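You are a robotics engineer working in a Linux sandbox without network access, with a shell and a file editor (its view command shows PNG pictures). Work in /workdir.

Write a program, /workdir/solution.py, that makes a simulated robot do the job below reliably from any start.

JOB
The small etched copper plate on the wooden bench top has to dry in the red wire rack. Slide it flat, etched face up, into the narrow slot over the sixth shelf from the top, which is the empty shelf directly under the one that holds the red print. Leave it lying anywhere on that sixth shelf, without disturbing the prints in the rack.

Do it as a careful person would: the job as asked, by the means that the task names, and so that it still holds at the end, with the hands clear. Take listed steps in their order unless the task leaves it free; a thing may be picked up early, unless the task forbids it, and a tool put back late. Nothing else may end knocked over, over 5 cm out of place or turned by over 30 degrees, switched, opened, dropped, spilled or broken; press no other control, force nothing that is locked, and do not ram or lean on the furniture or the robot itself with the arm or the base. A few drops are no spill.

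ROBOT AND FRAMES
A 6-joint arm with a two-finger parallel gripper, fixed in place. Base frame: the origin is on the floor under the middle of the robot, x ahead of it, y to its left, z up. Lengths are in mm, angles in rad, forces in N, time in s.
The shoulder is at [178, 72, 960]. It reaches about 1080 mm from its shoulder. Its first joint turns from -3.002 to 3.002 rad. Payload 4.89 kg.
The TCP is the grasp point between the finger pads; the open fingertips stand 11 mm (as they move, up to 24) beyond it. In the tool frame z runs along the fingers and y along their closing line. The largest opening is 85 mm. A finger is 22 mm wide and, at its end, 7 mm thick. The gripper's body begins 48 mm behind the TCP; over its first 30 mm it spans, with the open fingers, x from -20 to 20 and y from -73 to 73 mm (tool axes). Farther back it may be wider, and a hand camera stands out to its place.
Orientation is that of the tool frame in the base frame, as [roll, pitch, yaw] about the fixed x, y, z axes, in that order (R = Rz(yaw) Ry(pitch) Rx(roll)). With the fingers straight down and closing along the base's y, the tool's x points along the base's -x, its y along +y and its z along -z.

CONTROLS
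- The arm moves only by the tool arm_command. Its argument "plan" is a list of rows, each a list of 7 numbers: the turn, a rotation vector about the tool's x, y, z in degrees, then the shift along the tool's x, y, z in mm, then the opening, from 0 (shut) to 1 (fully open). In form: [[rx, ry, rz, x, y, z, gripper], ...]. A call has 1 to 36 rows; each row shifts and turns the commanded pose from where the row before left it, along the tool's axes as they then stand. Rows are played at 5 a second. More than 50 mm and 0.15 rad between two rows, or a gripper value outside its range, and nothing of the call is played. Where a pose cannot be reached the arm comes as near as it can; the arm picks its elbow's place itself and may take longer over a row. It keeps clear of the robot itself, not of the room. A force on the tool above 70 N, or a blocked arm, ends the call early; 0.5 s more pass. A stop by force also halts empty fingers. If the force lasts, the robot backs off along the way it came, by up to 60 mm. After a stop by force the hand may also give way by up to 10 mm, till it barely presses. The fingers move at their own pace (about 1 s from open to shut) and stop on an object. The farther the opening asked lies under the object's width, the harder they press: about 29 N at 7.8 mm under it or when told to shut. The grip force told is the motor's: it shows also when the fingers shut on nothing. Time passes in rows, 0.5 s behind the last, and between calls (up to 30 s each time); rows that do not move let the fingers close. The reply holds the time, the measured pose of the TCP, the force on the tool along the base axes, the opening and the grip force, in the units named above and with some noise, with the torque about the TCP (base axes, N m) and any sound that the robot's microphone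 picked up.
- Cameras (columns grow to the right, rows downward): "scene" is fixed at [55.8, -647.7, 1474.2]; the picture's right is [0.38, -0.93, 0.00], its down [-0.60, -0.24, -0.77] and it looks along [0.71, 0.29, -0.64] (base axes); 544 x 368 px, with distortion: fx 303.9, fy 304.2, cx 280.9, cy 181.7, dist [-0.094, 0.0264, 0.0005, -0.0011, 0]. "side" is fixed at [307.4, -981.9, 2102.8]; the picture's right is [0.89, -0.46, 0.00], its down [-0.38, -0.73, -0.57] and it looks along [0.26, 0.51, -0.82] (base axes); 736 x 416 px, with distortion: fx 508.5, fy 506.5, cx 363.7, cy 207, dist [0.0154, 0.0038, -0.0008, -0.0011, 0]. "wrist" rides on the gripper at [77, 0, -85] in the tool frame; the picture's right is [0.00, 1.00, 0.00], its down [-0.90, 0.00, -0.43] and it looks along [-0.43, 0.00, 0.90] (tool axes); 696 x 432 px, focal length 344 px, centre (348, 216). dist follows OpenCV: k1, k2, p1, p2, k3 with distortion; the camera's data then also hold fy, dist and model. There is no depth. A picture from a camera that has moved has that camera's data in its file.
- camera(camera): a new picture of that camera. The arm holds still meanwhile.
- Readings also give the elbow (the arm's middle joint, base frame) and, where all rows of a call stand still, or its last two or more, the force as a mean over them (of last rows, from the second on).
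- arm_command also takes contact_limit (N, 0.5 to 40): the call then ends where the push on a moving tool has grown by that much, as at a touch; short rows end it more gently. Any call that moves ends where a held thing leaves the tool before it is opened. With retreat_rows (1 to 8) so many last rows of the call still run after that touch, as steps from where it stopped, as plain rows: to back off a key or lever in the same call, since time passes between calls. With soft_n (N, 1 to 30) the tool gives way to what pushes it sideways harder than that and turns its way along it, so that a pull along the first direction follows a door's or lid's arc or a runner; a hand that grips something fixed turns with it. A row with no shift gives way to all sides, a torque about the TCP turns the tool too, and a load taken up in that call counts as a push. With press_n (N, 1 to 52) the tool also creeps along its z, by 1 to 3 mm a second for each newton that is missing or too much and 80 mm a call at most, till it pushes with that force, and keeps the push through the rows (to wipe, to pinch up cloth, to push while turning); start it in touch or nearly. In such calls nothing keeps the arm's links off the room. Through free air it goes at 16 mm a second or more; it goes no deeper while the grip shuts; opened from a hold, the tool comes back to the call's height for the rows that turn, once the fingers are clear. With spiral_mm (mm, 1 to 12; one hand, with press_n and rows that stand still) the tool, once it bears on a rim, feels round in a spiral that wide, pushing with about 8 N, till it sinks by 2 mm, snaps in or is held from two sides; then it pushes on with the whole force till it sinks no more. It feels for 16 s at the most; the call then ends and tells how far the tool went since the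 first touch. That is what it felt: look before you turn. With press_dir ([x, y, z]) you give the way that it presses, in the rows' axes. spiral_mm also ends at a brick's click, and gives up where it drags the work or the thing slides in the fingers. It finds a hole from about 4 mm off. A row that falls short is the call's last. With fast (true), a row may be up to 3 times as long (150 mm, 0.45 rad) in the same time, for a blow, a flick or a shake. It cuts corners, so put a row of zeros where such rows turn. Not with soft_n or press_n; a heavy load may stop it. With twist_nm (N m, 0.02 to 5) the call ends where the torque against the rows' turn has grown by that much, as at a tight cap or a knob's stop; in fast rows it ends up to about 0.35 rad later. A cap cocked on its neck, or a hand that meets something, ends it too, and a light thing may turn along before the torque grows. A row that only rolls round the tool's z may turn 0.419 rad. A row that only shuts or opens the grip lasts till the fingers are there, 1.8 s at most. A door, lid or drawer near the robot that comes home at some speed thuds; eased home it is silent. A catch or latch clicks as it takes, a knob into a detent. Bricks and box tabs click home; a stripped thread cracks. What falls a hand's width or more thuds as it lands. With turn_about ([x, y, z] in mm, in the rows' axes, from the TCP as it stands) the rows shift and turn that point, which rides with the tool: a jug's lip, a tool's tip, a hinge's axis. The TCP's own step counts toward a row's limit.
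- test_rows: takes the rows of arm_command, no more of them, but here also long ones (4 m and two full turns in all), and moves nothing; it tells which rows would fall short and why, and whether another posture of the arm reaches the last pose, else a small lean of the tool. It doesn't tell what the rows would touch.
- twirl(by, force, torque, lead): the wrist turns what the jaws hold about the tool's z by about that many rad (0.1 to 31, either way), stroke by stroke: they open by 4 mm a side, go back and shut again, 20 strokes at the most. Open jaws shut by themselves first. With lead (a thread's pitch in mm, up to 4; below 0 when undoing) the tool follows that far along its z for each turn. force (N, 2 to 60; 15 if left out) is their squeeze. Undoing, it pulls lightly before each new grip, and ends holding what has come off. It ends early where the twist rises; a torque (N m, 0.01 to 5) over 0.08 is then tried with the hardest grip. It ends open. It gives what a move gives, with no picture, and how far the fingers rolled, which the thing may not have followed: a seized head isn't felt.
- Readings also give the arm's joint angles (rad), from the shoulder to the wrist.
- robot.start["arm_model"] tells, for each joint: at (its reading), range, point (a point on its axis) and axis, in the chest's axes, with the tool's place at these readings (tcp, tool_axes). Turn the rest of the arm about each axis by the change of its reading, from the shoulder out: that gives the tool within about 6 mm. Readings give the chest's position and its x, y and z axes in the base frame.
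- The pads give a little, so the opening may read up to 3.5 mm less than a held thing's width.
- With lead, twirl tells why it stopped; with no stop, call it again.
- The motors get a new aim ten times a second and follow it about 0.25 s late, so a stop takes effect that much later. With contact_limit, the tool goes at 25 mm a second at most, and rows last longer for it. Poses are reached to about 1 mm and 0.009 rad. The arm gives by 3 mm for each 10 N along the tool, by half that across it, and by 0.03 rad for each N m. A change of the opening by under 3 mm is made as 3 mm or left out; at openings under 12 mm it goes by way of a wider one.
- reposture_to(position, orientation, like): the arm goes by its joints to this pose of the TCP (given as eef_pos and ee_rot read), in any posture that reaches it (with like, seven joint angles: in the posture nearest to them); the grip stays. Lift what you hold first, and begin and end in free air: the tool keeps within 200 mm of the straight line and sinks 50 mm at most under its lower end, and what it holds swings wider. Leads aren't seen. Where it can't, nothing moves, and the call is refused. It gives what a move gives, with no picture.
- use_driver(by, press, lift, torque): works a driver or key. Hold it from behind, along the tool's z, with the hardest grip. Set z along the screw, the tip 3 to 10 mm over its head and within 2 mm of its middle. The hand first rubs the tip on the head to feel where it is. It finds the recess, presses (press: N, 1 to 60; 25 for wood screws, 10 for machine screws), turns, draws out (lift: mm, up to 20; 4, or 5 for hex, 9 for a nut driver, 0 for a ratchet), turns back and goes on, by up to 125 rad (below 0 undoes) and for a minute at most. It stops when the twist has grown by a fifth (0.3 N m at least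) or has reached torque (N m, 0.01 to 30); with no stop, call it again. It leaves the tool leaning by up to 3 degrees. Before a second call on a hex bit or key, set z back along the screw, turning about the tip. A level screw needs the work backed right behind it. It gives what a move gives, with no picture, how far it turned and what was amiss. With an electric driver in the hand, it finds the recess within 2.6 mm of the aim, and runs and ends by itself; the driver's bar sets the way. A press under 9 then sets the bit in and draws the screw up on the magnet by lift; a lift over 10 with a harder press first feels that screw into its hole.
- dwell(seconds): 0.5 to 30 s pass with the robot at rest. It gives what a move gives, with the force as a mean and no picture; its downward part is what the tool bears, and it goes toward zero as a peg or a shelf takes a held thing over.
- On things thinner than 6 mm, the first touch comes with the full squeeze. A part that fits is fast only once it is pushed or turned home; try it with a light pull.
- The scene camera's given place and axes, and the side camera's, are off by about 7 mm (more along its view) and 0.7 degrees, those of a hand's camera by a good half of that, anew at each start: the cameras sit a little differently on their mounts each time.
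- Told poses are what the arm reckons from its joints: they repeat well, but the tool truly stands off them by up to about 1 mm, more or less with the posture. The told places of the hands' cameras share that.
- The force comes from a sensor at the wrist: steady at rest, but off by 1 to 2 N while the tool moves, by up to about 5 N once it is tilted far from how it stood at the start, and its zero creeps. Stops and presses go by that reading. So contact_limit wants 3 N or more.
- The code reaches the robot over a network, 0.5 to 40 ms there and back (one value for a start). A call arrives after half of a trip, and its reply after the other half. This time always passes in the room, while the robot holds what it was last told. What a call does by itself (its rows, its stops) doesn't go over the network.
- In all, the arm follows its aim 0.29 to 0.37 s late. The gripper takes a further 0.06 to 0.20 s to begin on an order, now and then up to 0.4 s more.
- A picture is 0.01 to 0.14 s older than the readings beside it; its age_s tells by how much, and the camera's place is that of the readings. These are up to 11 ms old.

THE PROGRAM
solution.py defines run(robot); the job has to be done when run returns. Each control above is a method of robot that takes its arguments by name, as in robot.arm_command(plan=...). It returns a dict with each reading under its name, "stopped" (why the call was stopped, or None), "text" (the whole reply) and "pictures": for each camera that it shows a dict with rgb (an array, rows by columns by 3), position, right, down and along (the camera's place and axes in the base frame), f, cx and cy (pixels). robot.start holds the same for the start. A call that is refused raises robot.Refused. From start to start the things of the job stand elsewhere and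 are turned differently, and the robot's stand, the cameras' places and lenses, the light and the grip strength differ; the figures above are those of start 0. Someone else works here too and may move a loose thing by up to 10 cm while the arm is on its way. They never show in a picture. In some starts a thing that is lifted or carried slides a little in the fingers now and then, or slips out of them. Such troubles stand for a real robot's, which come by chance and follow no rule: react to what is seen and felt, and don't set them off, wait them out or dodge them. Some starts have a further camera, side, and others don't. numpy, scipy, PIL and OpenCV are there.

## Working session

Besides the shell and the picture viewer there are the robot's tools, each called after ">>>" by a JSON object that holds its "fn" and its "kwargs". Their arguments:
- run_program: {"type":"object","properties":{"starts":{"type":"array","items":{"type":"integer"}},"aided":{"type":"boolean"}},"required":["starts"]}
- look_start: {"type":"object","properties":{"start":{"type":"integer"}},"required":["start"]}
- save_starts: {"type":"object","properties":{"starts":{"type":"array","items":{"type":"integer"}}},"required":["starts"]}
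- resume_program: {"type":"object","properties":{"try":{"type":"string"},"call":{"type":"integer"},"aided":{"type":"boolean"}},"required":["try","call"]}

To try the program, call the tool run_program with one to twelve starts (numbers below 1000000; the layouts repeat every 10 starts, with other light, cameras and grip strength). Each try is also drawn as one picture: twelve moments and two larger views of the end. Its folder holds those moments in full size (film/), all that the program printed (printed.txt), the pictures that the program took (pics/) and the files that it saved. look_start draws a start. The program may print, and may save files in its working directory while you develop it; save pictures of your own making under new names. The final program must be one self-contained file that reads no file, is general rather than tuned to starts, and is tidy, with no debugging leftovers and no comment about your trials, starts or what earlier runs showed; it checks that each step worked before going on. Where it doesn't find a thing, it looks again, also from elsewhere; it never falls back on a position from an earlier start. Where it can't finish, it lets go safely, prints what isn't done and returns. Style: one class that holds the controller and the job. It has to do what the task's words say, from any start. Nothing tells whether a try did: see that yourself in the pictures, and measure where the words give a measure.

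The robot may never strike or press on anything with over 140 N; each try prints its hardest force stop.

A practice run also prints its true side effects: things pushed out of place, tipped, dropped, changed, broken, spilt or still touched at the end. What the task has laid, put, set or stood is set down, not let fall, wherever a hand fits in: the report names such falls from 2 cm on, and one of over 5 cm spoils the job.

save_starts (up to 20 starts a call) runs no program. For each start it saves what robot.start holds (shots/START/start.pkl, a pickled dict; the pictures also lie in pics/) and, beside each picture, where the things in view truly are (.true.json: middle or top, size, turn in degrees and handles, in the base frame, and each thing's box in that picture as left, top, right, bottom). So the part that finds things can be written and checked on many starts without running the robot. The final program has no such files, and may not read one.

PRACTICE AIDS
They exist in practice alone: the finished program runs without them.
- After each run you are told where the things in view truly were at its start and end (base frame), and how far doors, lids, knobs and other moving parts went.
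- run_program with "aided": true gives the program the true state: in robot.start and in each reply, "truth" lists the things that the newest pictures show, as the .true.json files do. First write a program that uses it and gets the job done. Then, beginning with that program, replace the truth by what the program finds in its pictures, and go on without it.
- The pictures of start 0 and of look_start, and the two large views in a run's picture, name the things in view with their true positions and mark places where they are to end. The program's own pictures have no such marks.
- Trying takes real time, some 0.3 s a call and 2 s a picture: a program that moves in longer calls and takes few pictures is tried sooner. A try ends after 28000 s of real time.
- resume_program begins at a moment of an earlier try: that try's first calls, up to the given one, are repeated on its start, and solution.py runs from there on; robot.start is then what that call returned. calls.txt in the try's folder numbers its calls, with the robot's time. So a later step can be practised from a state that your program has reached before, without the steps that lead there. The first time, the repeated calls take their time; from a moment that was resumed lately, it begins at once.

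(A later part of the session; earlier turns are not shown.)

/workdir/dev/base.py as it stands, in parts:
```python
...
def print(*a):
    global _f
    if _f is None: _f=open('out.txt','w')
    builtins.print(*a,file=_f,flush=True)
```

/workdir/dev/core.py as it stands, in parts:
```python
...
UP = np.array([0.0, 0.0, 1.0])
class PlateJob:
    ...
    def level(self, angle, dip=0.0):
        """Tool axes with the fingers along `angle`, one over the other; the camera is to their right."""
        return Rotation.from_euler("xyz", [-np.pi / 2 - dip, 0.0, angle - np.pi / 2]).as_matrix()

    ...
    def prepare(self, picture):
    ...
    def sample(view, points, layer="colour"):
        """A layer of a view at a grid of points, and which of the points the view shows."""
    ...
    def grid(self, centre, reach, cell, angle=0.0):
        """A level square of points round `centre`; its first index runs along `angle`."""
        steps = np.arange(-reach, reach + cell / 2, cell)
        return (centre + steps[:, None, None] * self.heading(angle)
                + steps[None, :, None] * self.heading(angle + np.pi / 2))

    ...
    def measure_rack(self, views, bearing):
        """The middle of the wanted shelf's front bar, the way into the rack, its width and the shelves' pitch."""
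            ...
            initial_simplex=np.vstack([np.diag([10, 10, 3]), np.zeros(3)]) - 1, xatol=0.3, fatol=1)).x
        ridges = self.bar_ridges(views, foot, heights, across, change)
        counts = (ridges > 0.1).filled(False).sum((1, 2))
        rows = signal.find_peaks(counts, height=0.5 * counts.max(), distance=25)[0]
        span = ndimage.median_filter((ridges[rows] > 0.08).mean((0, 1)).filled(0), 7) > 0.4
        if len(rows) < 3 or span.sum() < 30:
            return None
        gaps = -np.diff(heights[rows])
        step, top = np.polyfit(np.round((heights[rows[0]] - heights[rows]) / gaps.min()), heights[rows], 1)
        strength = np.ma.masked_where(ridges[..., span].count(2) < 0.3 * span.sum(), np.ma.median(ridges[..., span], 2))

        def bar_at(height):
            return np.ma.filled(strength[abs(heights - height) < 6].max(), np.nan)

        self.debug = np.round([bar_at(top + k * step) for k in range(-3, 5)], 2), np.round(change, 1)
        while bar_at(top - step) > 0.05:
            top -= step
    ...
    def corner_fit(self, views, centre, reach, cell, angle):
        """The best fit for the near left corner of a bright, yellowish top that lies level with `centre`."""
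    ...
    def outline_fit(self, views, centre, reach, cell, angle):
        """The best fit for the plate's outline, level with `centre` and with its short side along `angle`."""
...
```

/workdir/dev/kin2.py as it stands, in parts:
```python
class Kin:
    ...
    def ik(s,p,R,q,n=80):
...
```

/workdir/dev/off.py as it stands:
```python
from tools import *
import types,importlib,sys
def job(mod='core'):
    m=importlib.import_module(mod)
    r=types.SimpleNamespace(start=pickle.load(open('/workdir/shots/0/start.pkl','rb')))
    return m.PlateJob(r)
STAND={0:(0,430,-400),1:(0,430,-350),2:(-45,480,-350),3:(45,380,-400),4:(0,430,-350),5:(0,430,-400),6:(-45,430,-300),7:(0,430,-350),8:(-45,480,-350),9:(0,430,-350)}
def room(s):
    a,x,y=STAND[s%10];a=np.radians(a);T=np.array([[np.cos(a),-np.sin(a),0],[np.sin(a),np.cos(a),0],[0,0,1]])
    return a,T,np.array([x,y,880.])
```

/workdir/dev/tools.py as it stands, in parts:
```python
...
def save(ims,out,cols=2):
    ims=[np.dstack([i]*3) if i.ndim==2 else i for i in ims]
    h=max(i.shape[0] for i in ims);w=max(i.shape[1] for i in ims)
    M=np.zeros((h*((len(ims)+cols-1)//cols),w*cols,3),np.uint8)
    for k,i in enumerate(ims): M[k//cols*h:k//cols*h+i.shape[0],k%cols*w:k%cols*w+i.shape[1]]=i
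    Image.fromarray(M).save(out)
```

```bash
cd /workdir; sed -i 's|/ gaps.min()), heights|/ np.median(gaps)), heights|' dev/core.py
cat > dev/t_bench.py <<'E'
from off import *
import time
j=job(); UP=np.array([0,0,1.])
PL={0:(517,-641,64),1:(609,-605,96),2:(172,-854,-46),3:(789,-148,-173),4:(524,-688,-173),5:(566,-555,-118),6:(49,-747,-103),7:(708,-597,179),8:(10,-847,-133),9:(622,-414,-168)}
best=lambda it:max(it,key=lambda f:f[0])
np.set_printoptions(precision=1,suppress=True)
ims=[]
for s in range(40,50):
    L=pickle.load(open(f'/workdir/runs/011_start{s}/log.pkl','rb')); a,T,c=room(s)
    if 'bench' not in L: continue
    t=time.time()
    r=j.measure_rack([j.prepare(d) for d in L['rack']],L['rb'])
    V=[j.prepare(d) for d in L['survey']+L['rough']]
    mid=(r.bar-500*r.left)*[1,1,0]
    f=best(j.corner_fit(V,mid+z*UP,600,6,r.angle) for z in range(750,1001,25))
    print(s,'rough',round(f[0],2),T.T@f[1]-c,end=' | ')
    V=[j.prepare(d) for d in L['bench']]
    mid=(T@c+200*r.inward-200*r.left)*[1,1,0]
    f=best(j.corner_fit(V,mid+z*UP,300,4,r.angle) for z in range(760,1000,10))
    f=best(j.corner_fit(V,mid+(f[1][2]+z)*UP,260,2,r.angle+k) for z in (-8,-4,0,4,8) for k in (-.02,-.01,0,.01,.02))
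    print('fine',round(f[0],2),T.T@f[1]-c,round(np.degrees(f[2]-a),1),end=' | ')
    mid=mid+(f[1][2]+3)*UP
    fs=[j.outline_fit(V,mid,300,2.5,k) for k in np.arange(0,np.pi,.06)]; p=best(fs)
    other=max([q[0] for q in fs if np.linalg.norm(q[1]-p[1])>30]+[0])
    p=best(j.outline_fit(V,p[1]+z*UP,80,1,p[2]+k) for k in np.arange(-.045,.05,.015) for z in range(-12,13,3))
    tr=PL[s%10]
    print('plate',round(p[0],2),round(other,2),p[1]-[*tr[:2],883],round((np.degrees(p[2])-tr[2]+90)%180-90,1),end=' | ')
    H=[j.prepare(L['hover'][0])]
    p=best(j.outline_fit(H,p[1]+z*UP,90,1,p[2]+k) for k in np.arange(-.045,.05,.015) for z in range(-12,13,2))
    print('hover',round(p[0],2),p[1]-[*tr[:2],883],round((np.degrees(p[2])-tr[2]+90)%180-90,1))
    ims.append(cv2.resize(L['hover'][0]['rgb'][::-1,::-1],None,fx=.6,fy=.6))
save(ims,'/workdir/pics/a2.png',3)
E
cd dev; python3 t_bench.py
```

```text
40 rough 0.6 [-18.2   4.1  -5. ] | fine 0.59 [-2.  4. -8.] -0.0 | plate 1.0 0.44 [-2.4  4.2 -5. ] -0.4 | hover 0.96 [ 0.3  2.9 -7. ] 0.5
41 rough 0.65 [  6.7 -12.9 -55. ] | fine 0.58 [-2.  2.  0.] 0.3 | plate 0.94 0.3 [-1.   2.4  0. ] -0.6 | hover 0.99 [0.  2.5 0. ] -0.6
42 rough 0.53 [  7.  -20.1 -55. ] | fine 0.44 [  2.  -4. -10.] -0.5 | plate 0.85 0.42 [-1.6 -5.7 -7. ] 0.1 | hover 0.91 [-1.5 -2.9 -5. ] 0.1
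43 rough 0.66 [ 5.1 -1.1 -5. ] | fine 0.47 [ 6. -2. -6.] 0.3 | plate 0.94 0.42 [ 4.7  1.7 -6. ] -0.1 | hover 0.98 [ 3.8  1.6 -6. ] -0.1
45 rough 0.59 [ 17.7 -34.5 -80. ] | fine 0.53 [-2.  6.  4.] 0.0 | plate 0.93 0.4 [-3.2  6.4  4. ] -0.1 | hover 0.97 [-2.3  3.7  2. ] -0.1
46 rough 0.55 [  3.    2.9 -30. ] | fine 0.4 [-2.  0.  0.] 0.2 | plate 0.94 0.42 [-2.5  1.2  0. ] -0.5 | hover 0.97 [-0.3  1.7  2. ] -0.5
47 rough 0.65 [ 12.1 -24.2 -55. ] | fine 0.58 [ 2. -4.  0.] 0.0 | plate 0.91 0.44 [ 0.5 -2.2  3. ] 0.6 | hover 0.93 [ 2.5 -2.3 -1. ] -0.2
48 rough 0.55 [ 16.5 -19.3 -55. ] | fine 0.57 [ 4. -4. -4.] -0.0 | plate 0.94 0.28 [ 0.2 -5.7 -1. ] -0.6 | hover 1.0 [ 0.9 -4.9 -1. ] -0.6
49 rough 0.66 [ 12.7 -23.5 -55. ] | fine 0.52 [ 2.  -3.9  0. ] 0.6 | plate 0.96 0.37 [ 2.  -3.5  3. ] 0.9 | hover 0.96 [ 3.  -3.2  3. ] 0.9
```

View /workdir/pics/a2.png

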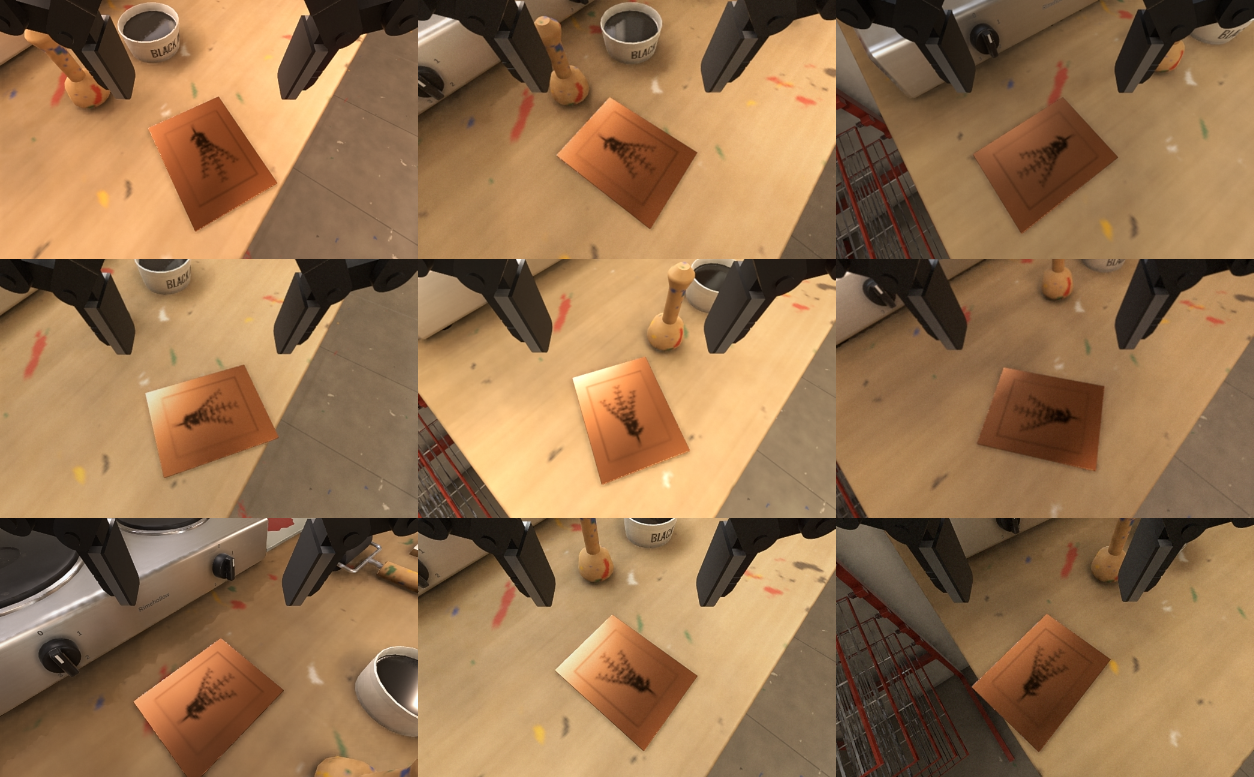

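```bash
cd /workdir; cat > dev/t_obs.py <<'E'
from off import *
from scipy import ndimage
import time
j=job(); UP=np.array([0,0,1.])
best=lambda it:max(it,key=lambda f:f[0])
def agreement(views,points):
    total=0;own=0;count=0
    for v in views:
        col,seen=j.sample(v,points)
        g=cv2.GaussianBlur(col,(0,0),.8)
        d=np.concatenate(np.gradient(g,axis=(0,1)),-1)
        n=np.linalg.norm(d,axis=-1,keepdims=True)
        d=d/(n+.05)*seen[...,None]
        total=total+d; own=own+(d*d).sum(-1); count=count+seen
    sm=lambda x:ndimage.gaussian_filter(x,2.5)
    cross=((total*total).sum(-1)-own)/np.maximum(count-1,1)
    return sm(cross*(count>2))/(sm(own)+.12)
ims=[]
for s in (40,41,42,43,45,46,47,48,49):
    L=pickle.load(open(f'/workdir/runs/011_start{s}/log.pkl','rb')); a,T,c=room(s)
    V=[j.prepare(d) for d in L['bench']]
    mid=T@(c+[200,-200,0]); 
    f=best(j.corner_fit(V,mid+z*UP,260,2,a) for z in range(-14,12,2)); mid[2]=f[1][2]
    t=time.time()
    zs=np.arange(0,150,5)
    A=np.array([agreement(V,j.grid(mid+z*UP,260,2,a)) for z in zs])
    top=A.argmax(0); H=np.where((A.max(0)>.55),zs[top],-1)
    im=j.sample(V[3],j.grid(mid,260,2,a),'rgb')[0]
    hm=cv2.applyColorMap(np.uint8(np.clip(H,0,150)*255/150),cv2.COLORMAP_JET)[...,::-1]
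    o=(im*.5).astype(np.uint8); o[H>=0]=hm[H>=0]
    ims.append(cv2.resize(np.ascontiguousarray(o[::-1,::-1]),None,fx=1.6,fy=1.6,interpolation=cv2.INTER_NEAREST)); print(time.time()-t)
save(ims,'/workdir/pics/a2.png',3)
E
cd dev; python3 t_obs.py
```

```text
0.9523730278015137
0.8900308609008789
0.8858122825622559
0.878612756729126
0.9035933017730713
0.8959331512451172
0.8967132568359375
0.8786494731903076
0.8716578483581543
```

View /workdir/pics/a2.png

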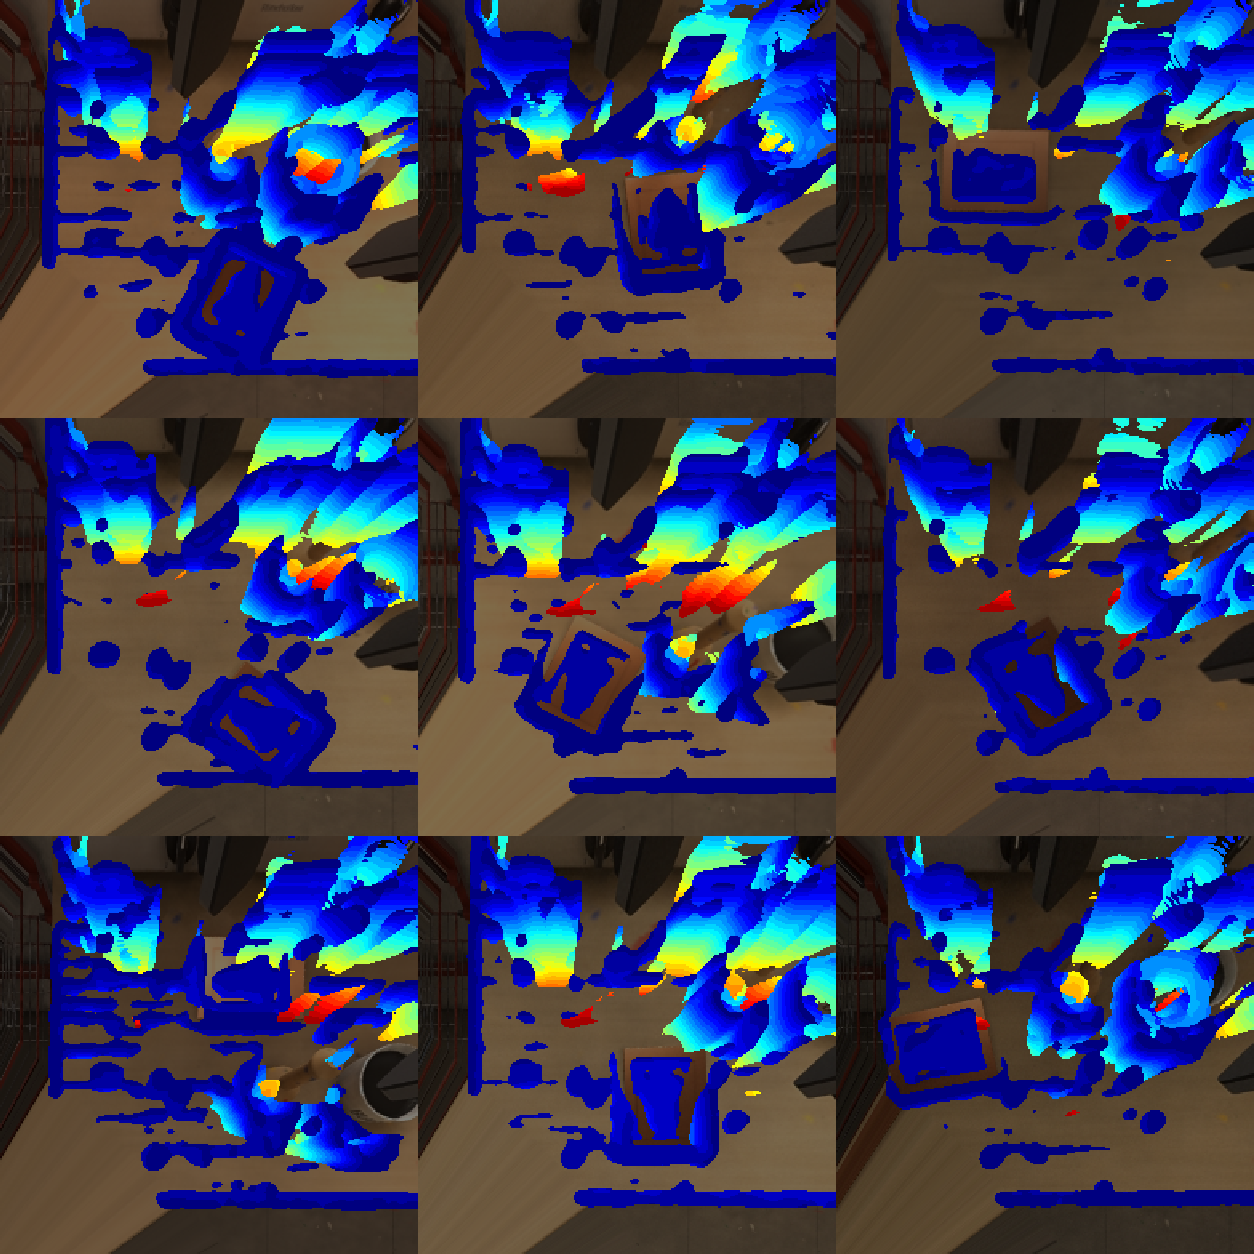

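```bash
cd /workdir; cat > dev/t_obs.py <<'E'
from off import *
from scipy import ndimage
import time
j=job(); UP=np.array([0,0,1.])
best=lambda it:max(it,key=lambda f:f[0])
def raised(views,mid,a):
    flat=j.grid(mid,330,2,a); zs=np.arange(0,141,4.); cloud=[]
    def detail(v,P):
        col,seen=j.sample(v,P)
        d=cv2.GaussianBlur(col,(0,0),.6)-cv2.GaussianBlur(col,(0,0),2.5)
        return d/(np.linalg.norm(d,axis=-1,keepdims=True)+.04),seen
    sm=lambda x:cv2.GaussianBlur(np.float32(x),(0,0),3)
    for ref in (views[0],views[3]):
        own,seen0=detail(ref,flat); back=(ref['position']-flat)/(ref['position'][2]-mid[2]); e0=sm((own*own).sum(-1))
        S=[]
        for z in zs:
            sc=[]
            for v in views:
                if v is ref: continue
                d,seen=detail(v,flat+z*back)
                sc.append(np.where(seen,2*sm((d*own).sum(-1))/(e0+sm((d*d).sum(-1))+.06),0))
            S.append(np.sort(sc,0)[-2:].mean(0))
        S=np.array(S); top=S.argmax(0)
        ok=seen0&(S.max(0)>.6)&(S.max(0)>S[:3].max(0)+.3)&(zs[top]>12)&(top<len(zs)-1)
        ok=ndimage.binary_opening(ok,iterations=2)
        cloud.append((flat+zs[top][...,None]*back)[ok])
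    return np.vstack(cloud)
ims=[]
for s in (40,41,42,43,45,46,47,48,49):
    L=pickle.load(open(f'/workdir/runs/011_start{s}/log.pkl','rb')); a,T,c=room(s)
    V=[j.prepare(d) for d in L['bench']]
    mid=T@(c+[200,-200,0]); 
    f=best(j.corner_fit(V,mid+z*UP,260,2,a) for z in range(-14,12,2)); mid[2]=f[1][2]
    t=time.time()
    C=raised(V,mid+T@[50,-50,0],a); C=C[np.argsort(C[:,2])]
    im=j.sample(V[0],j.grid(mid,260,2,a),'rgb')[0]
    o=(im*.5).astype(np.uint8)
    Q=(C-mid)@T; ij=np.int32(np.round((Q[:,:2]+260)/2)); ok=((ij>=0)&(ij<261)).all(1)
    hm=cv2.applyColorMap(np.uint8(np.clip(Q[:,2:],0,150)*255/150),cv2.COLORMAP_JET)[:,0,::-1]
    o[ij[ok,0],ij[ok,1]]=hm[ok]
    ims.append(cv2.resize(np.ascontiguousarray(o[::-1,::-1]),None,fx=1.6,fy=1.6,interpolation=cv2.INTER_NEAREST)); print(round(time.time()-t,1),end=' ')
save(ims,'/workdir/pics/a2.png',3)
E
cd dev; python3 t_obs.py
```

```text
2.8 2.8 2.9 2.8 2.9 2.8 2.8 2.8 2.7 
```

View /workdir/pics/a2.png

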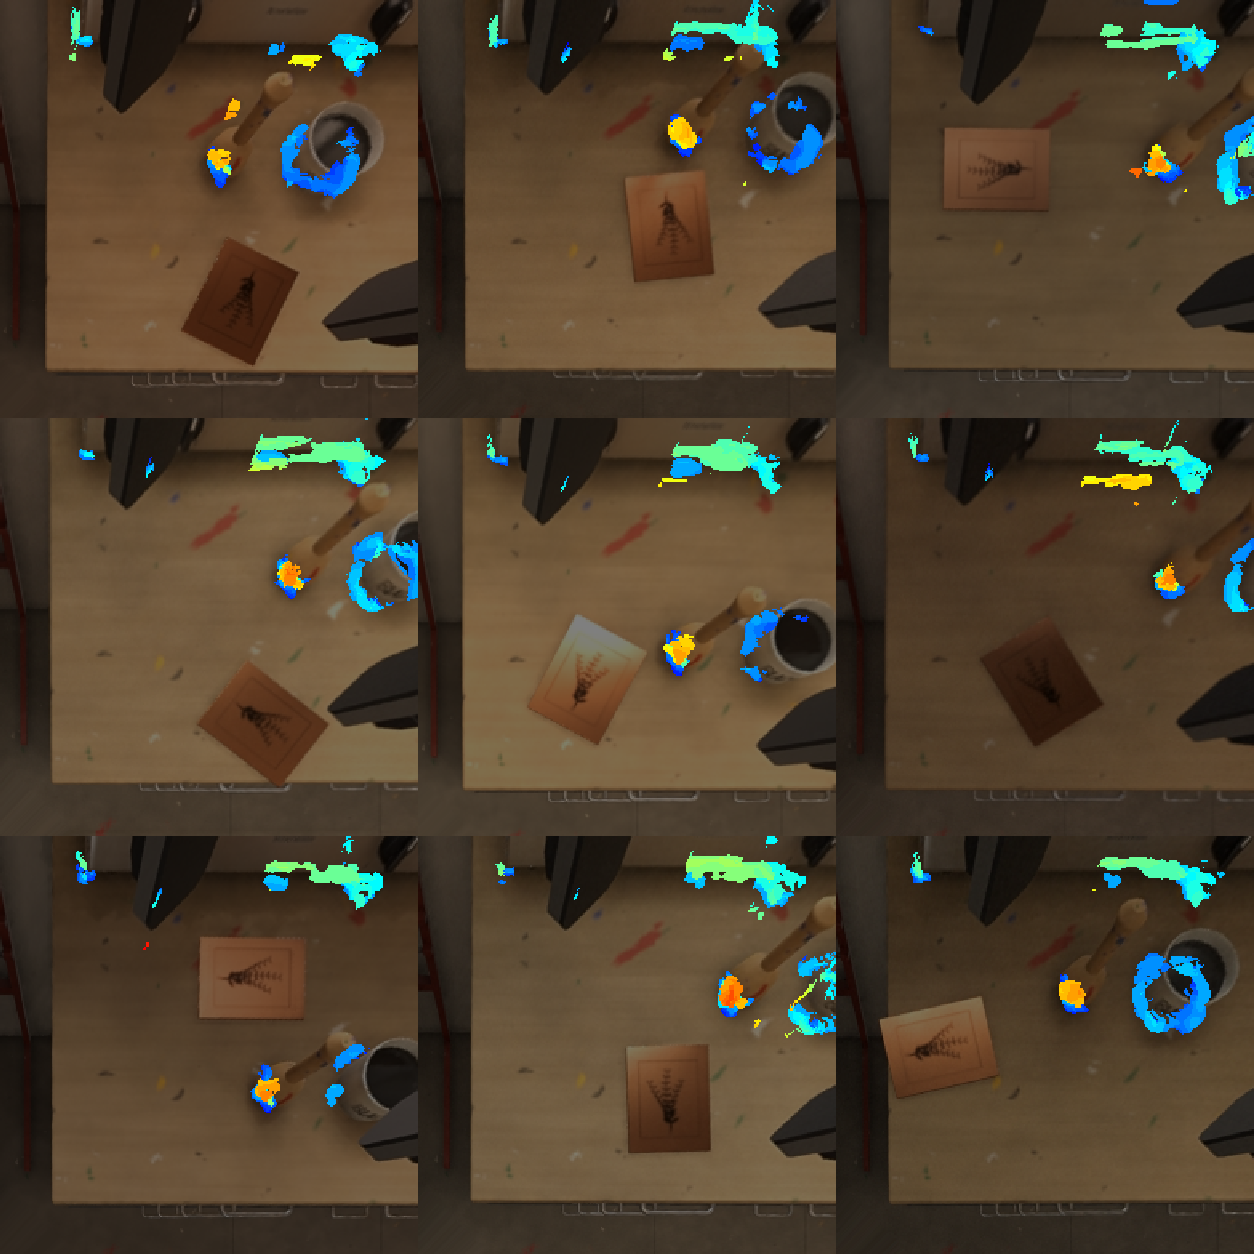

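```bash
cd /workdir/dev; cat > t_ik.py <<'E'
from off import *
from scipy.spatial.transform import Rotation as Rot
def unit(v): v=np.asarray(v,float); return v/np.linalg.norm(v)
exec(open('kin2.py').read().split('def side')[0])
np.set_printoptions(precision=2,suppress=True,linewidth=170)
j=job(); k=Kin(j.robot.start); UP=np.array([0,0,1.])
for s in (0,1,2,3,6):
    a,T,c=room(s); print('stand',s)
    for u in (80,130):
      for h in (-100,-90,-60,-40):
        R=j.level(a+np.radians(h)); com=T@(c+[u,-17,1]); ob=np.radians(h+90)
        tcp=com-R[:,2]*((17+11*abs(np.sin(ob)))/np.cos(ob)+24)
        out=[]
        for p in (tcp-80*R[:,2],tcp,tcp+125*UP):
            q=k.ik(p,R,[a-.9,.3,2.,.8,-2.,1.57]); out.append(q)
        print('  grip u',u,'h',h,*out)
    for lat in (-150,-70,0):
      for h in (-20,0,20):
        R=j.level(a+np.radians(h)); bar=T@(c+[236,420+lat,100])
        out=[k.ik(p,R,[a-.7,0,2.3,.8,-1.,1.57]) for p in (bar-190*R[:,2]+25*UP,bar-24*R[:,2])]
        print('  rack lat',lat,'h',h,*out)
E
python3 t_ik.py
```

```text
stand 0
  grip u 80 h -100 [-0.37  0.67  1.83  0.92 -2.94  1.57] [-0.53  0.67  1.82  0.92 -2.79  1.57] [-0.53  0.46  1.76  0.65 -2.79  1.57]
  grip u 80 h -90 [-0.42  0.57  2.03  1.03 -2.72  1.57] [-0.58  0.6   1.98  1.   -2.56  1.57] [-0.58  0.36  1.91  0.7  -2.56  1.57]
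  grip u 80 h -60 [-0.84  0.35  2.53  1.31 -1.78  1.57] [-0.89  0.43  2.34  1.2  -1.72  1.57] [-0.89  0.1   2.26  0.79 -1.72  1.57]
  grip u 80 h -40 [-1.45  0.29  2.69  1.4  -0.81  1.57] [-1.24  0.38  2.45  1.26 -1.02  1.57] [-1.24  0.01  2.36  0.79 -1.02  1.57]
  grip u 130 h -100 [-0.34  0.75  1.66  0.84 -2.98  1.57] [-0.48  0.75  1.66  0.84 -2.83  1.57] [-0.48  0.55  1.6   0.58 -2.83  1.57]
  grip u 130 h -90 [-0.38  0.65  1.87  0.95 -2.76  1.57] [-0.52  0.67  1.82  0.92 -2.62  1.57] [-0.52  0.46  1.76  0.65 -2.62  1.57]
  grip u 130 h -60 [-0.71  0.41  2.39  1.23 -1.9   1.57] [-0.78  0.49  2.21  1.13 -1.83  1.57] [-0.78  0.2   2.14  0.76 -1.83  1.57]
  grip u 130 h -40 [-1.22  0.33  2.58  1.34 -1.05  1.57] [-1.09  0.43  2.34  1.2  -1.18  1.57] [-1.09  0.1   2.26  0.79 -1.18  1.57]
  rack lat -150 h -20 [-0.64 -0.36  2.63  0.7  -1.28  1.57] [-0.49  0.18  2.25  0.86 -1.43  1.57]
  rack lat -150 h 0 [-1.31 -0.28  2.59  0.74 -0.26  1.57] [-0.74  0.2   2.23  0.86 -0.83  1.57]
  rack lat -150 h 20 [-1.35  0.09  2.27  0.79  0.13  1.57] [-0.88  0.31  2.08  0.82 -0.34  1.57]
  rack lat -70 h -20 [-0.19 -0.26  2.58  0.74 -1.73  1.57] [-0.27  0.18  2.25  0.86 -1.65  1.57]
  rack lat -70 h 0 [-1.11 -0.47  2.68  0.64 -0.46  1.57] [-0.55  0.15  2.29  0.87 -1.02  1.57]
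  rack lat -70 h 20 [-1.28 -0.07  2.43  0.79  0.05  1.57] [-0.73  0.24  2.18  0.85 -0.49  1.57]
  rack lat 0 h -20 [ 0.16 -0.13  2.48  0.78 -2.08  1.57] [-0.07  0.21  2.21  0.85 -1.85  1.57]
  rack lat 0 h 0 [-0.76 -0.51  2.7   0.62 -0.81  1.57] [-0.35  0.15  2.3   0.87 -1.23  1.57]
  rack lat 0 h 20 [-1.17 -0.21  2.54  0.77 -0.05  1.57] [-0.57  0.19  2.24  0.86 -0.65  1.57]
stand 1
  grip u 80 h -100 [-0.28  0.66  1.84  0.93 -3.04  1.57] [-0.44  0.65  1.86  0.94 -2.88  1.57] [-0.44  0.43  1.79  0.66 -2.88  1.57]
  grip u 80 h -90 [-0.31  0.57  2.03  1.03 -2.83  1.57] [-0.48  0.58  2.01  1.02 -2.66  1.57] [-0.48  0.34  1.94  0.71 -2.66  1.57]
  grip u 80 h -60 [-0.69  0.33  2.57  1.33 -1.93  1.57] [-0.78  0.4   2.4   1.24 -1.83  1.57] [-0.78  0.05  2.31  0.79 -1.83  1.57]
  grip u 80 h -40 [-1.41  0.26  2.8   1.48 -0.86  1.57] [-1.18  0.34  2.55  1.32 -1.09  1.57] [-1.18 -0.09  2.44  0.79 -1.09  1.57]
  grip u 130 h -100 [-0.25  0.74  1.67  0.84 -3.06  1.57] [-0.4   0.73  1.7   0.86 -2.92  1.57] [-0.4   0.53  1.64  0.6  -2.92  1.57]
  grip u 130 h -90 [-0.28  0.64  1.88  0.95 -2.86  1.57] [-0.43  0.65  1.86  0.94 -2.71  1.57] [-0.43  0.43  1.79  0.66 -2.71  1.57]
  grip u 130 h -60 [-0.58  0.39  2.42  1.25 -2.04  1.57] [-0.68  0.46  2.27  1.16 -1.94  1.57] [-0.68  0.16  2.19  0.77 -1.94  1.57]
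  grip u 130 h -40 [-1.13  0.3   2.66  1.39 -1.14  1.57] [-1.01  0.39  2.43  1.25 -1.26  1.57] [-1.01  0.03  2.34  0.79 -1.26  1.57]
  rack lat -150 h -20 [-0.36 -0.31  2.61  0.72 -1.56  1.57] [-0.35  0.18  2.26  0.87 -1.56  1.57]
  rack lat -150 h 0 [-1.21 -0.41  2.66  0.68 -0.37  1.57] [-0.62  0.16  2.28  0.87 -0.95  1.57]
  rack lat -150 h 20 [-1.31 -0.    2.37  0.8   0.09  1.57] [-0.79  0.26  2.15  0.84 -0.43  1.57]
  rack lat -70 h -20 [ 0.07 -0.17  2.51  0.78 -1.99  1.57] [-0.12  0.2   2.23  0.86 -1.8   1.57]
  rack lat -70 h 0 [-0.88 -0.52  2.7   0.61 -0.69  1.57] [-0.41  0.14  2.3   0.87 -1.17  1.57]
  rack lat -70 h 20 [-1.21 -0.17  2.51  0.78 -0.02  1.57] [-0.62  0.2   2.23  0.86 -0.6   1.57]
  rack lat 0 h -20 [ 0.36 -0.02  2.39  0.8  -2.28  1.57] [ 0.07  0.25  2.16  0.84 -1.99  1.57]
  rack lat 0 h 0 [-0.41 -0.43  2.67  0.66 -1.16  1.57] [-0.19  0.16  2.28  0.87 -1.38  1.57]
  rack lat 0 h 20 [-1.04 -0.3   2.6   0.73 -0.18  1.57] [-0.44  0.18  2.26  0.86 -0.78  1.57]
stand 2
  grip u 80 h -100 [-1.1   0.77  1.61  0.81 -3.    1.57] [-1.24  0.77  1.61  0.81 -2.86  1.57] [-1.24  0.58  1.55  0.56 -2.86  1.57]
  grip u 80 h -90 [-1.14  0.67  1.82  0.92 -2.79  1.57] [-1.28  0.69  1.78  0.9  -2.65  1.57] [-1.28  0.49  1.71  0.63 -2.65  1.57]
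  grip u 80 h -60 [-1.44  0.43  2.35  1.21 -1.96  1.57] [-1.52  0.51  2.17  1.11 -1.88  1.57] [-1.52  0.23  2.1   0.75 -1.88  1.57]
  grip u 80 h -40 [-1.92  0.34  2.55  1.32 -1.13  1.57] [-1.82  0.44  2.32  1.19 -1.24  1.57] [-1.82  0.12  2.23  0.78 -1.24  1.57]
  grip u 130 h -100 [-1.08  0.86  1.42  0.71 -3.02  1.57] [-1.2   0.86  1.43  0.72 -2.9   1.57] [-1.2   0.69  1.37  0.49 -2.9   1.57]
  grip u 130 h -90 [-1.1   0.75  1.65  0.83 -2.82  1.57] [-1.24  0.77  1.61  0.81 -2.69  1.57] [-1.24  0.58  1.55  0.56 -2.69  1.57]
  grip u 130 h -60 [-1.36  0.49  2.21  1.13 -2.04  1.57] [-1.44  0.57  2.04  1.03 -1.96  1.57] [-1.44  0.32  1.97  0.72 -1.96  1.57]
  grip u 130 h -40 [-1.76  0.39  2.43  1.25 -1.3   1.57] [-1.7   0.5   2.2   1.12 -1.36  1.57] [-1.7   0.21  2.12  0.76 -1.36  1.57]
  rack lat -150 h -20 [-1.21 -0.1   2.46  0.79 -1.49  1.57] [-1.18  0.32  2.06  0.81 -1.53  1.57]
  rack lat -150 h 0 [-1.77 -0.1   2.46  0.79 -0.58  1.57] [-1.4   0.32  2.06  0.81 -0.96  1.57]
  rack lat -150 h 20 [-1.94  0.18  2.17  0.77 -0.07  1.57] [-1.54  0.41  1.92  0.76 -0.47  1.57]
  rack lat -70 h -20 [-0.9  -0.05  2.41  0.79 -1.81  1.57] [-0.99  0.32  2.06  0.81 -1.71  1.57]
  rack lat -70 h 0 [-1.54 -0.18  2.52  0.77 -0.82  1.57] [-1.22  0.29  2.11  0.82 -1.13  1.57]
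  rack lat -70 h 20 [-1.82  0.06  2.31  0.79 -0.18  1.57] [-1.4   0.36  2.01  0.79 -0.61  1.57]
  rack lat 0 h -20 [-0.64  0.04  2.33  0.8  -2.07  1.57] [-0.82  0.35  2.02  0.79 -1.88  1.57]
  rack lat 0 h 0 [-1.26 -0.19  2.53  0.77 -1.1   1.57] [-1.05  0.29  2.11  0.82 -1.3   1.57]
  rack lat 0 h 20 [-1.68 -0.03  2.4   0.8  -0.33  1.57] [-1.25  0.33  2.05  0.81 -0.76  1.57]
stand 3
  grip u 80 h -100 [ 0.47  0.61  1.94  0.98 -3.    1.57] [ 0.3   0.61  1.95  0.99 -2.83  1.57] [ 0.3   0.37  1.89  0.69 -2.83  1.57]
  grip u 80 h -90 [ 0.43  0.53  2.13  1.09 -2.79  1.57] [ 0.25  0.54  2.1   1.07 -2.61  1.57] [ 0.25  0.28  2.03  0.74 -2.61  1.57]
  grip u 80 h -60 [-0.04  0.3   2.66  1.39 -1.8   1.57] [-0.1   0.37  2.48  1.28 -1.73  1.57] [-0.1  -0.02  2.39  0.79 -1.73  1.57]
  grip u 80 h -40 [-0.88  0.24  2.87  1.54 -0.6   1.57] [-0.54  0.32  2.6   1.35 -0.95  1.57] [-0.54 -0.15  2.49  0.78 -0.95  1.57]
  grip u 130 h -100 [ 0.5   0.69  1.78  0.9  -3.03  1.57] [ 0.35  0.68  1.8   0.91 -2.88  1.57] [ 0.35  0.47  1.74  0.64 -2.88  1.57]
  grip u 130 h -90 [ 0.47  0.6   1.98  1.01 -2.83  1.57] [ 0.31  0.61  1.95  0.99 -2.66  1.57] [ 0.31  0.37  1.89  0.69 -2.66  1.57]
  grip u 130 h -60 [ 0.11  0.36  2.51  1.3  -1.95  1.57] [ 0.02  0.43  2.35  1.2  -1.86  1.57] [ 0.02  0.09  2.26  0.79 -1.86  1.57]
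  grip u 130 h -40 [-0.53  0.27  2.74  1.44 -0.96  1.57] [-0.34  0.36  2.49  1.29 -1.14  1.57] [-0.34 -0.03  2.4   0.79 -1.14  1.57]
  rack lat -150 h -20 [ 0.28 -0.49  2.69  0.63 -1.41  1.57] [ 0.37  0.11  2.35  0.88 -1.5   1.57]
  rack lat -150 h 0 [-0.7  -0.57  2.72  0.57 -0.08  1.57] [ 0.08  0.1   2.36  0.88 -0.86  1.57]
  rack lat -150 h 20 [-0.65 -0.04  2.41  0.8   0.21  1.57] [-0.09  0.21  2.22  0.86 -0.35  1.57]
  rack lat -70 h -20 [ 0.82 -0.28  2.59  0.74 -1.96  1.57] [ 0.62  0.13  2.32  0.88 -1.76  1.57]
  rack lat -70 h 0 [-0.51 -0.86  2.78  0.34 -0.28  1.57] [ 0.31  0.07  2.39  0.89 -1.1   1.57]
  rack lat -70 h 20 [-0.59 -0.24  2.56  0.75  0.15  1.57] [ 0.08  0.14  2.31  0.88 -0.52  1.57]
  rack lat 0 h -20 [ 1.16 -0.1   2.46  0.79 -2.3   1.57] [ 0.84  0.18  2.25  0.86 -1.98  1.57]
  rack lat 0 h 0 [ 0.15 -0.68  2.75  0.49 -0.94  1.57] [ 0.54  0.08  2.37  0.89 -1.33  1.57]
  rack lat 0 h 20 [-0.48 -0.43  2.66  0.67  0.04  1.57] [ 0.27  0.11  2.34  0.88 -0.71  1.57]
stand 6
  grip u 80 h -100 [-1.04  0.69  1.78  0.9  -3.06  1.57] [-1.2   0.68  1.81  0.91 -2.91  1.57] [-1.2   0.47  1.74  0.64 -2.91  1.57]
  grip u 80 h -90 [-1.07  0.6   1.98  1.01 -2.86  1.57] [-1.23  0.6   1.96  1.   -2.69  1.57] [-1.23  0.37  1.9   0.69 -2.69  1.57]
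  grip u 80 h -60 [-1.41  0.35  2.52  1.3  -2.    1.57] [-1.51  0.42  2.36  1.21 -1.89  1.57] [-1.51  0.08  2.28  0.79 -1.89  1.57]
  grip u 80 h -40 [-2.07  0.26  2.76  1.46 -0.98  1.57] [-1.88  0.35  2.52  1.3  -1.17  1.57] [-1.88 -0.06  2.42  0.79 -1.17  1.57]
  grip u 130 h -100 [-1.02  0.77  1.61  0.81 -3.08  1.57] [-1.16  0.76  1.64  0.83 -2.94  1.57] [-1.16  0.57  1.58  0.57 -2.94  1.57]
  grip u 130 h -90 [-1.04  0.67  1.82  0.92 -2.89  1.57] [-1.19  0.68  1.81  0.91 -2.74  1.57] [-1.19  0.47  1.74  0.64 -2.74  1.57]
  grip u 130 h -60 [-1.31  0.41  2.38  1.22 -2.09  1.57] [-1.42  0.48  2.22  1.14 -1.99  1.57] [-1.42  0.19  2.15  0.77 -1.99  1.57]
  grip u 130 h -40 [-1.82  0.31  2.63  1.37 -1.24  1.57] [-1.73  0.41  2.4   1.23 -1.33  1.57] [-1.73  0.05  2.31  0.79 -1.33  1.57]
  rack lat -150 h -20 [-1.07 -0.23  2.56  0.76 -1.63  1.57] [-1.1   0.22  2.21  0.85 -1.6   1.57]
  rack lat -150 h 0 [-1.86 -0.34  2.62  0.71 -0.5   1.57] [-1.36  0.2   2.23  0.86 -1.    1.57]
  rack lat -150 h 20 [-2.02  0.01  2.36  0.8   0.02  1.58] [-1.53  0.28  2.11  0.83 -0.47  1.57]
  rack lat -70 h -20 [-0.69 -0.11  2.46  0.79 -2.01  1.57] [-0.88  0.24  2.17  0.84 -1.82  1.57]
  rack lat -70 h 0 [-1.52 -0.41  2.65  0.68 -0.84  1.57] [-1.15  0.18  2.25  0.86 -1.21  1.57]
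  rack lat -70 h 20 [-1.9  -0.13  2.49  0.78 -0.11  1.57] [-1.36  0.23  2.18  0.85 -0.64  1.57]
  rack lat 0 h -20 [-0.42  0.02  2.35  0.8  -2.28  1.57] [-0.69  0.29  2.11  0.82 -2.01  1.57]
  rack lat 0 h 0 [-1.11 -0.33  2.62  0.72 -1.25  1.57] [-0.95  0.2   2.23  0.86 -1.41  1.57]
  rack lat 0 h 20 [-1.72 -0.24  2.56  0.75 -0.28  1.57] [-1.19  0.22  2.21  0.85 -0.82  1.57]
```

```bash
cd /workdir; ls dev; python3 - <<'E'
import pickle,sys,numpy as np
sys.path.insert(0,'dev')
from off import room
for s in range(20):
    d=pickle.load(open(f'shots/{s}/start.pkl','rb')); a,T,c=room(s); p=np.array(d['eef_pos'])
    print(s,p.round(),round(d['ee_rot'][2],2),'bearing',round(np.arctan2(p[1],p[0]-60),2),'rad',round(np.hypot(p[1],p[0]-60)),'room',(T.T@p-c).round()[:2],d['joint angles'][0],d['joint angles'][6])
E
sed -n 1,140p dev/core.py
```

```text
base.py
core.py
d1.py
d2.py
e1.py
e2.py
e3.py
e4.py
e5.py
e6.py
e7.py
kin.py
kin2.py
off.py
t_bench.py
t_ik.py
t_obs.py
t_rack.py
t_rack2.py
t_view.py
t_wood.py
tools.py
0 [ 433. -355. 1223.] -3.14 bearing -0.76 rad 515 room [ 3. 45.] -1.025 -1.025
1 [ 442.   90. 1162.] -3.14 bearing 0.23 rad 393 room [ 12. 440.] -0.117 -0.117
2 [-150. -761. 1138.] 3.14 bearing -1.84 rad 789 room [ -48. -294.] -2.011 -2.007
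3 [ 232.  413. 1252.] -3.14 bearing 1.18 rad 447 room [ 76. 528.] 0.873 0.871
4 [ 452.    2. 1250.] 3.14 bearing 0.01 rad 392 room [ 22. 352.] -0.344 -0.346
5 [ 245. -382. 1215.] -3.14 bearing -1.12 rad 424 room [-185.   18.] -1.442 -1.443
6 [-115. -767. 1139.] -3.14 bearing -1.8 rad 787 room [  31. -324.] -1.967 -1.967
7 [ 470. -305. 1191.] -3.14 bearing -0.64 rad 511 room [40. 45.] -0.906 -0.906
8 [ 530. -182. 1208.] 3.14 bearing -0.37 rad 504 room [ 24. 596.] -0.639 -0.637
9 [ 406. -380. 1178.] 3.14 bearing -0.83 rad 514 room [-24. -30.] -1.096 -1.098
10 [ 472. -187. 1215.] -3.14 bearing -0.43 rad 452 room [ 42. 213.] -0.728 -0.73
11 [ 514.   38. 1246.] -3.14 bearing 0.08 rad 456 room [ 84. 388.] -0.216 -0.216
12 [  48. -472. 1200.] 3.14 bearing -1.6 rad 472 room [-112.   50.] -1.883 -1.883
13 [ 508. -235. 1186.] 3.14 bearing -0.48 rad 506 room [-187. -126.] -0.752 -0.75
14 [ 544.  132. 1161.] -3.14 bearing 0.27 rad 502 room [114. 482.] -0.003 -0.003
15 [ 474.   20. 1240.] -3.14 bearing 0.05 rad 415 room [ 44. 420.] -0.281 -0.281
16 [ 480. -290. 1165.] -3.14 bearing -0.6 rad 510 room [114. 434.] -0.869 -0.871
17 [ 530.  210. 1178.] -3.14 bearing 0.42 rad 515 room [100. 560.] 0.157 0.157
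18 [-239. -738. 1138.] 3.14 bearing -1.96 rad 796 room [-127. -341.] -2.124 -2.124
19 [ 529.  -54. 1161.] 3.14 bearing -0.11 rad 472 room [ 99. 296.] -0.401 -0.401
"""Put the etched copper plate on the sixth shelf of the red drying rack.

The plate is wider than the jaws and too thin to pinch off the bench, so the shut
fingers slide it part way over the end of the bench, where it is taken by its faces.
It is carried flat into the slot, set down, and slid in until it lies wholly on the
shelf. Lengths are in mm, angles in rad, and all places in the base frame.
"""
from types import SimpleNamespace

import cv2
import numpy as np
from scipy import ndimage, optimize, signal, sparse
from scipy.sparse import csgraph
from scipy.spatial.transform import Rotation

UP = np.array([0.0, 0.0, 1.0])


class PlateJob:
    """The arm's controller, its vision and the job."""

    PLATE = np.array([100.0, 130.0])
    THICKNESS = 3.0
    SHELF_NUMBER = 6
    TIP = 24.0                      # the shut fingertips stand this far beyond the TCP
    CAMERA = np.array([77.0, 0.0, -85.0])
    # An open finger in the wrist picture, with a margin, in focal lengths from the centre.
    FINGER_OUTLINE = np.array([[0.29, 0.11], [0.5, 0.11], [0.78, 0.43], [1.05, 0.5], [1.05, 0.66],
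                               [0.45, 0.66], [0.29, 0.35]])

    def __init__(self, robot):
        self.robot = robot
        self.reply = robot.start
        self.opening = 1.0
        self.rack = None
        self.pivot = np.array([*robot.start["arm_model"]["point"][0][:2], 0.0])

    # ---------------------------------------------------------------- geometry

    @staticmethod
    def heading(angle):
        return np.array([np.cos(angle), np.sin(angle), 0.0])

    @staticmethod
    def turn(angle):
        return Rotation.from_euler("z", angle).as_matrix()

    @staticmethod
    def angle_of(vector):
        return float(np.arctan2(vector[1], vector[0]))

    def hanging(self, angle, lean=0.0):
        """Tool axes with the fingers down, leaning towards `angle`; the camera is behind them."""
        return Rotation.from_euler("xyz", [np.pi, lean, angle + np.pi]).as_matrix()

    def level(self, angle, dip=0.0):
        """Tool axes with the fingers along `angle`, one over the other; the camera is to their right."""
        return Rotation.from_euler("xyz", [-np.pi / 2 - dip, 0.0, angle - np.pi / 2]).as_matrix()

    # ------------------------------------------------------------------ motion

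    @property
    def tcp(self):
        return np.array(self.reply["eef_pos"], float)

    @property
    def axes(self):
        return Rotation.from_euler("xyz", self.reply["ee_rot"]).as_matrix()

    def rows(self, way, step=45.0, swivel=0.14):
        """Rows that lead through the poses of `way`, each a place and tool axes."""
        place, axes, rows = self.tcp, self.axes, []
        for goal, goal_axes in way:
            twist = Rotation.from_matrix(axes.T @ goal_axes).as_rotvec()
            count = int(max(np.linalg.norm(goal - place) / step, np.linalg.norm(twist) / swivel)) + 1
            for _ in range(count):
                shift = axes.T @ (goal - place) / count
                rows.append([*np.degrees(twist / count).tolist(), *shift.tolist(), self.opening])
                axes = axes @ Rotation.from_rotvec(twist / count).as_matrix()
            place = goal
        return rows

    def arc(self, goal, goal_axes):
        """Poses that lead to a goal by swinging round the first joint."""
        ends = [self.tcp - self.pivot, goal - self.pivot]
        polar = np.array([[self.angle_of(p), np.hypot(*p[:2]), p[2]] for p in ends])
        first = self.turn(-polar[0, 0]) @ self.axes
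        twist = Rotation.from_matrix(first.T @ self.turn(-polar[1, 0]) @ goal_axes).as_rotvec()
        way = []
        for t in np.linspace(0, 1, int(abs(polar[1, 0] - polar[0, 0]) / 0.12) + 2)[1:]:
            bearing, radius, height = polar[0] + t * (polar[1] - polar[0])
            way.append((self.pivot + radius * self.heading(bearing) + height * UP,
                        self.turn(bearing) @ first @ Rotation.from_rotvec(t * twist).as_matrix()))
        return way

    def reachable(self, way):
        return "would fall short" not in self.robot.test_rows(plan=self.rows(way, np.inf, np.inf))

    def follow(self, way, step=45.0, swivel=0.14, **options):
        """Move through the poses of `way`; tell whether that went without a stop."""
        rows = self.rows(way, step, swivel)
        for first in range(0, len(rows), 36):
            self.reply = self.robot.arm_command(plan=rows[first:first + 36], **options)
            if self.reply["stopped"] or "out of reach" in self.reply["text"]:
                return False
        return True

    def clear_of_rack(self, way):
        if self.rack is None:
            return True
        hand = np.array([place - back * axes[:, 2] for place, axes in way for back in (0, 80, 160, 240)])
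        before = (self.rack.bar - hand) @ self.rack.inward
        beside = abs((self.rack.bar - hand) @ self.rack.left) - self.rack.width / 2
        return np.hypot(before.clip(0), beside.clip(0)).min() > 100

    def swing(self, poses):
        """Swing to the first of `poses` that is in reach; tell whether there was one."""
        for pose in poses:
            way = self.arc(*pose)
            if self.clear_of_rack(way) and self.reachable(way):
                return self.follow(way)
        return False

    # ---------------------------------------------------------------- pictures

    def snap(self):
        """A wrist picture, with its logarithmic colours and the mask of what the hand leaves free."""
        return self.prepare(self.robot.camera(camera="wrist")["pictures"]["wrist"])

    def prepare(self, picture):
        view = dict(picture)
        view["axes"] = np.array([view["right"], view["down"], view["along"]], float)
        view["colour"] = np.log(cv2.GaussianBlur(view["rgb"].astype(np.float32), (0, 0), 0.7) + 8)
        red, yellow = self.tints(view["colour"])
        view["redness"] = red - np.maximum(yellow, 0)
        free = np.ones(view["rgb"].shape[:2], np.uint8)
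        cv2.fillPoly(free, [np.int32(self.FINGER_OUTLINE * [side, 1] * view["f"] + [view["cx"], view["cy"]])
                            for side in (1, -1)], 0)
        view["free"] = free
        return view
```

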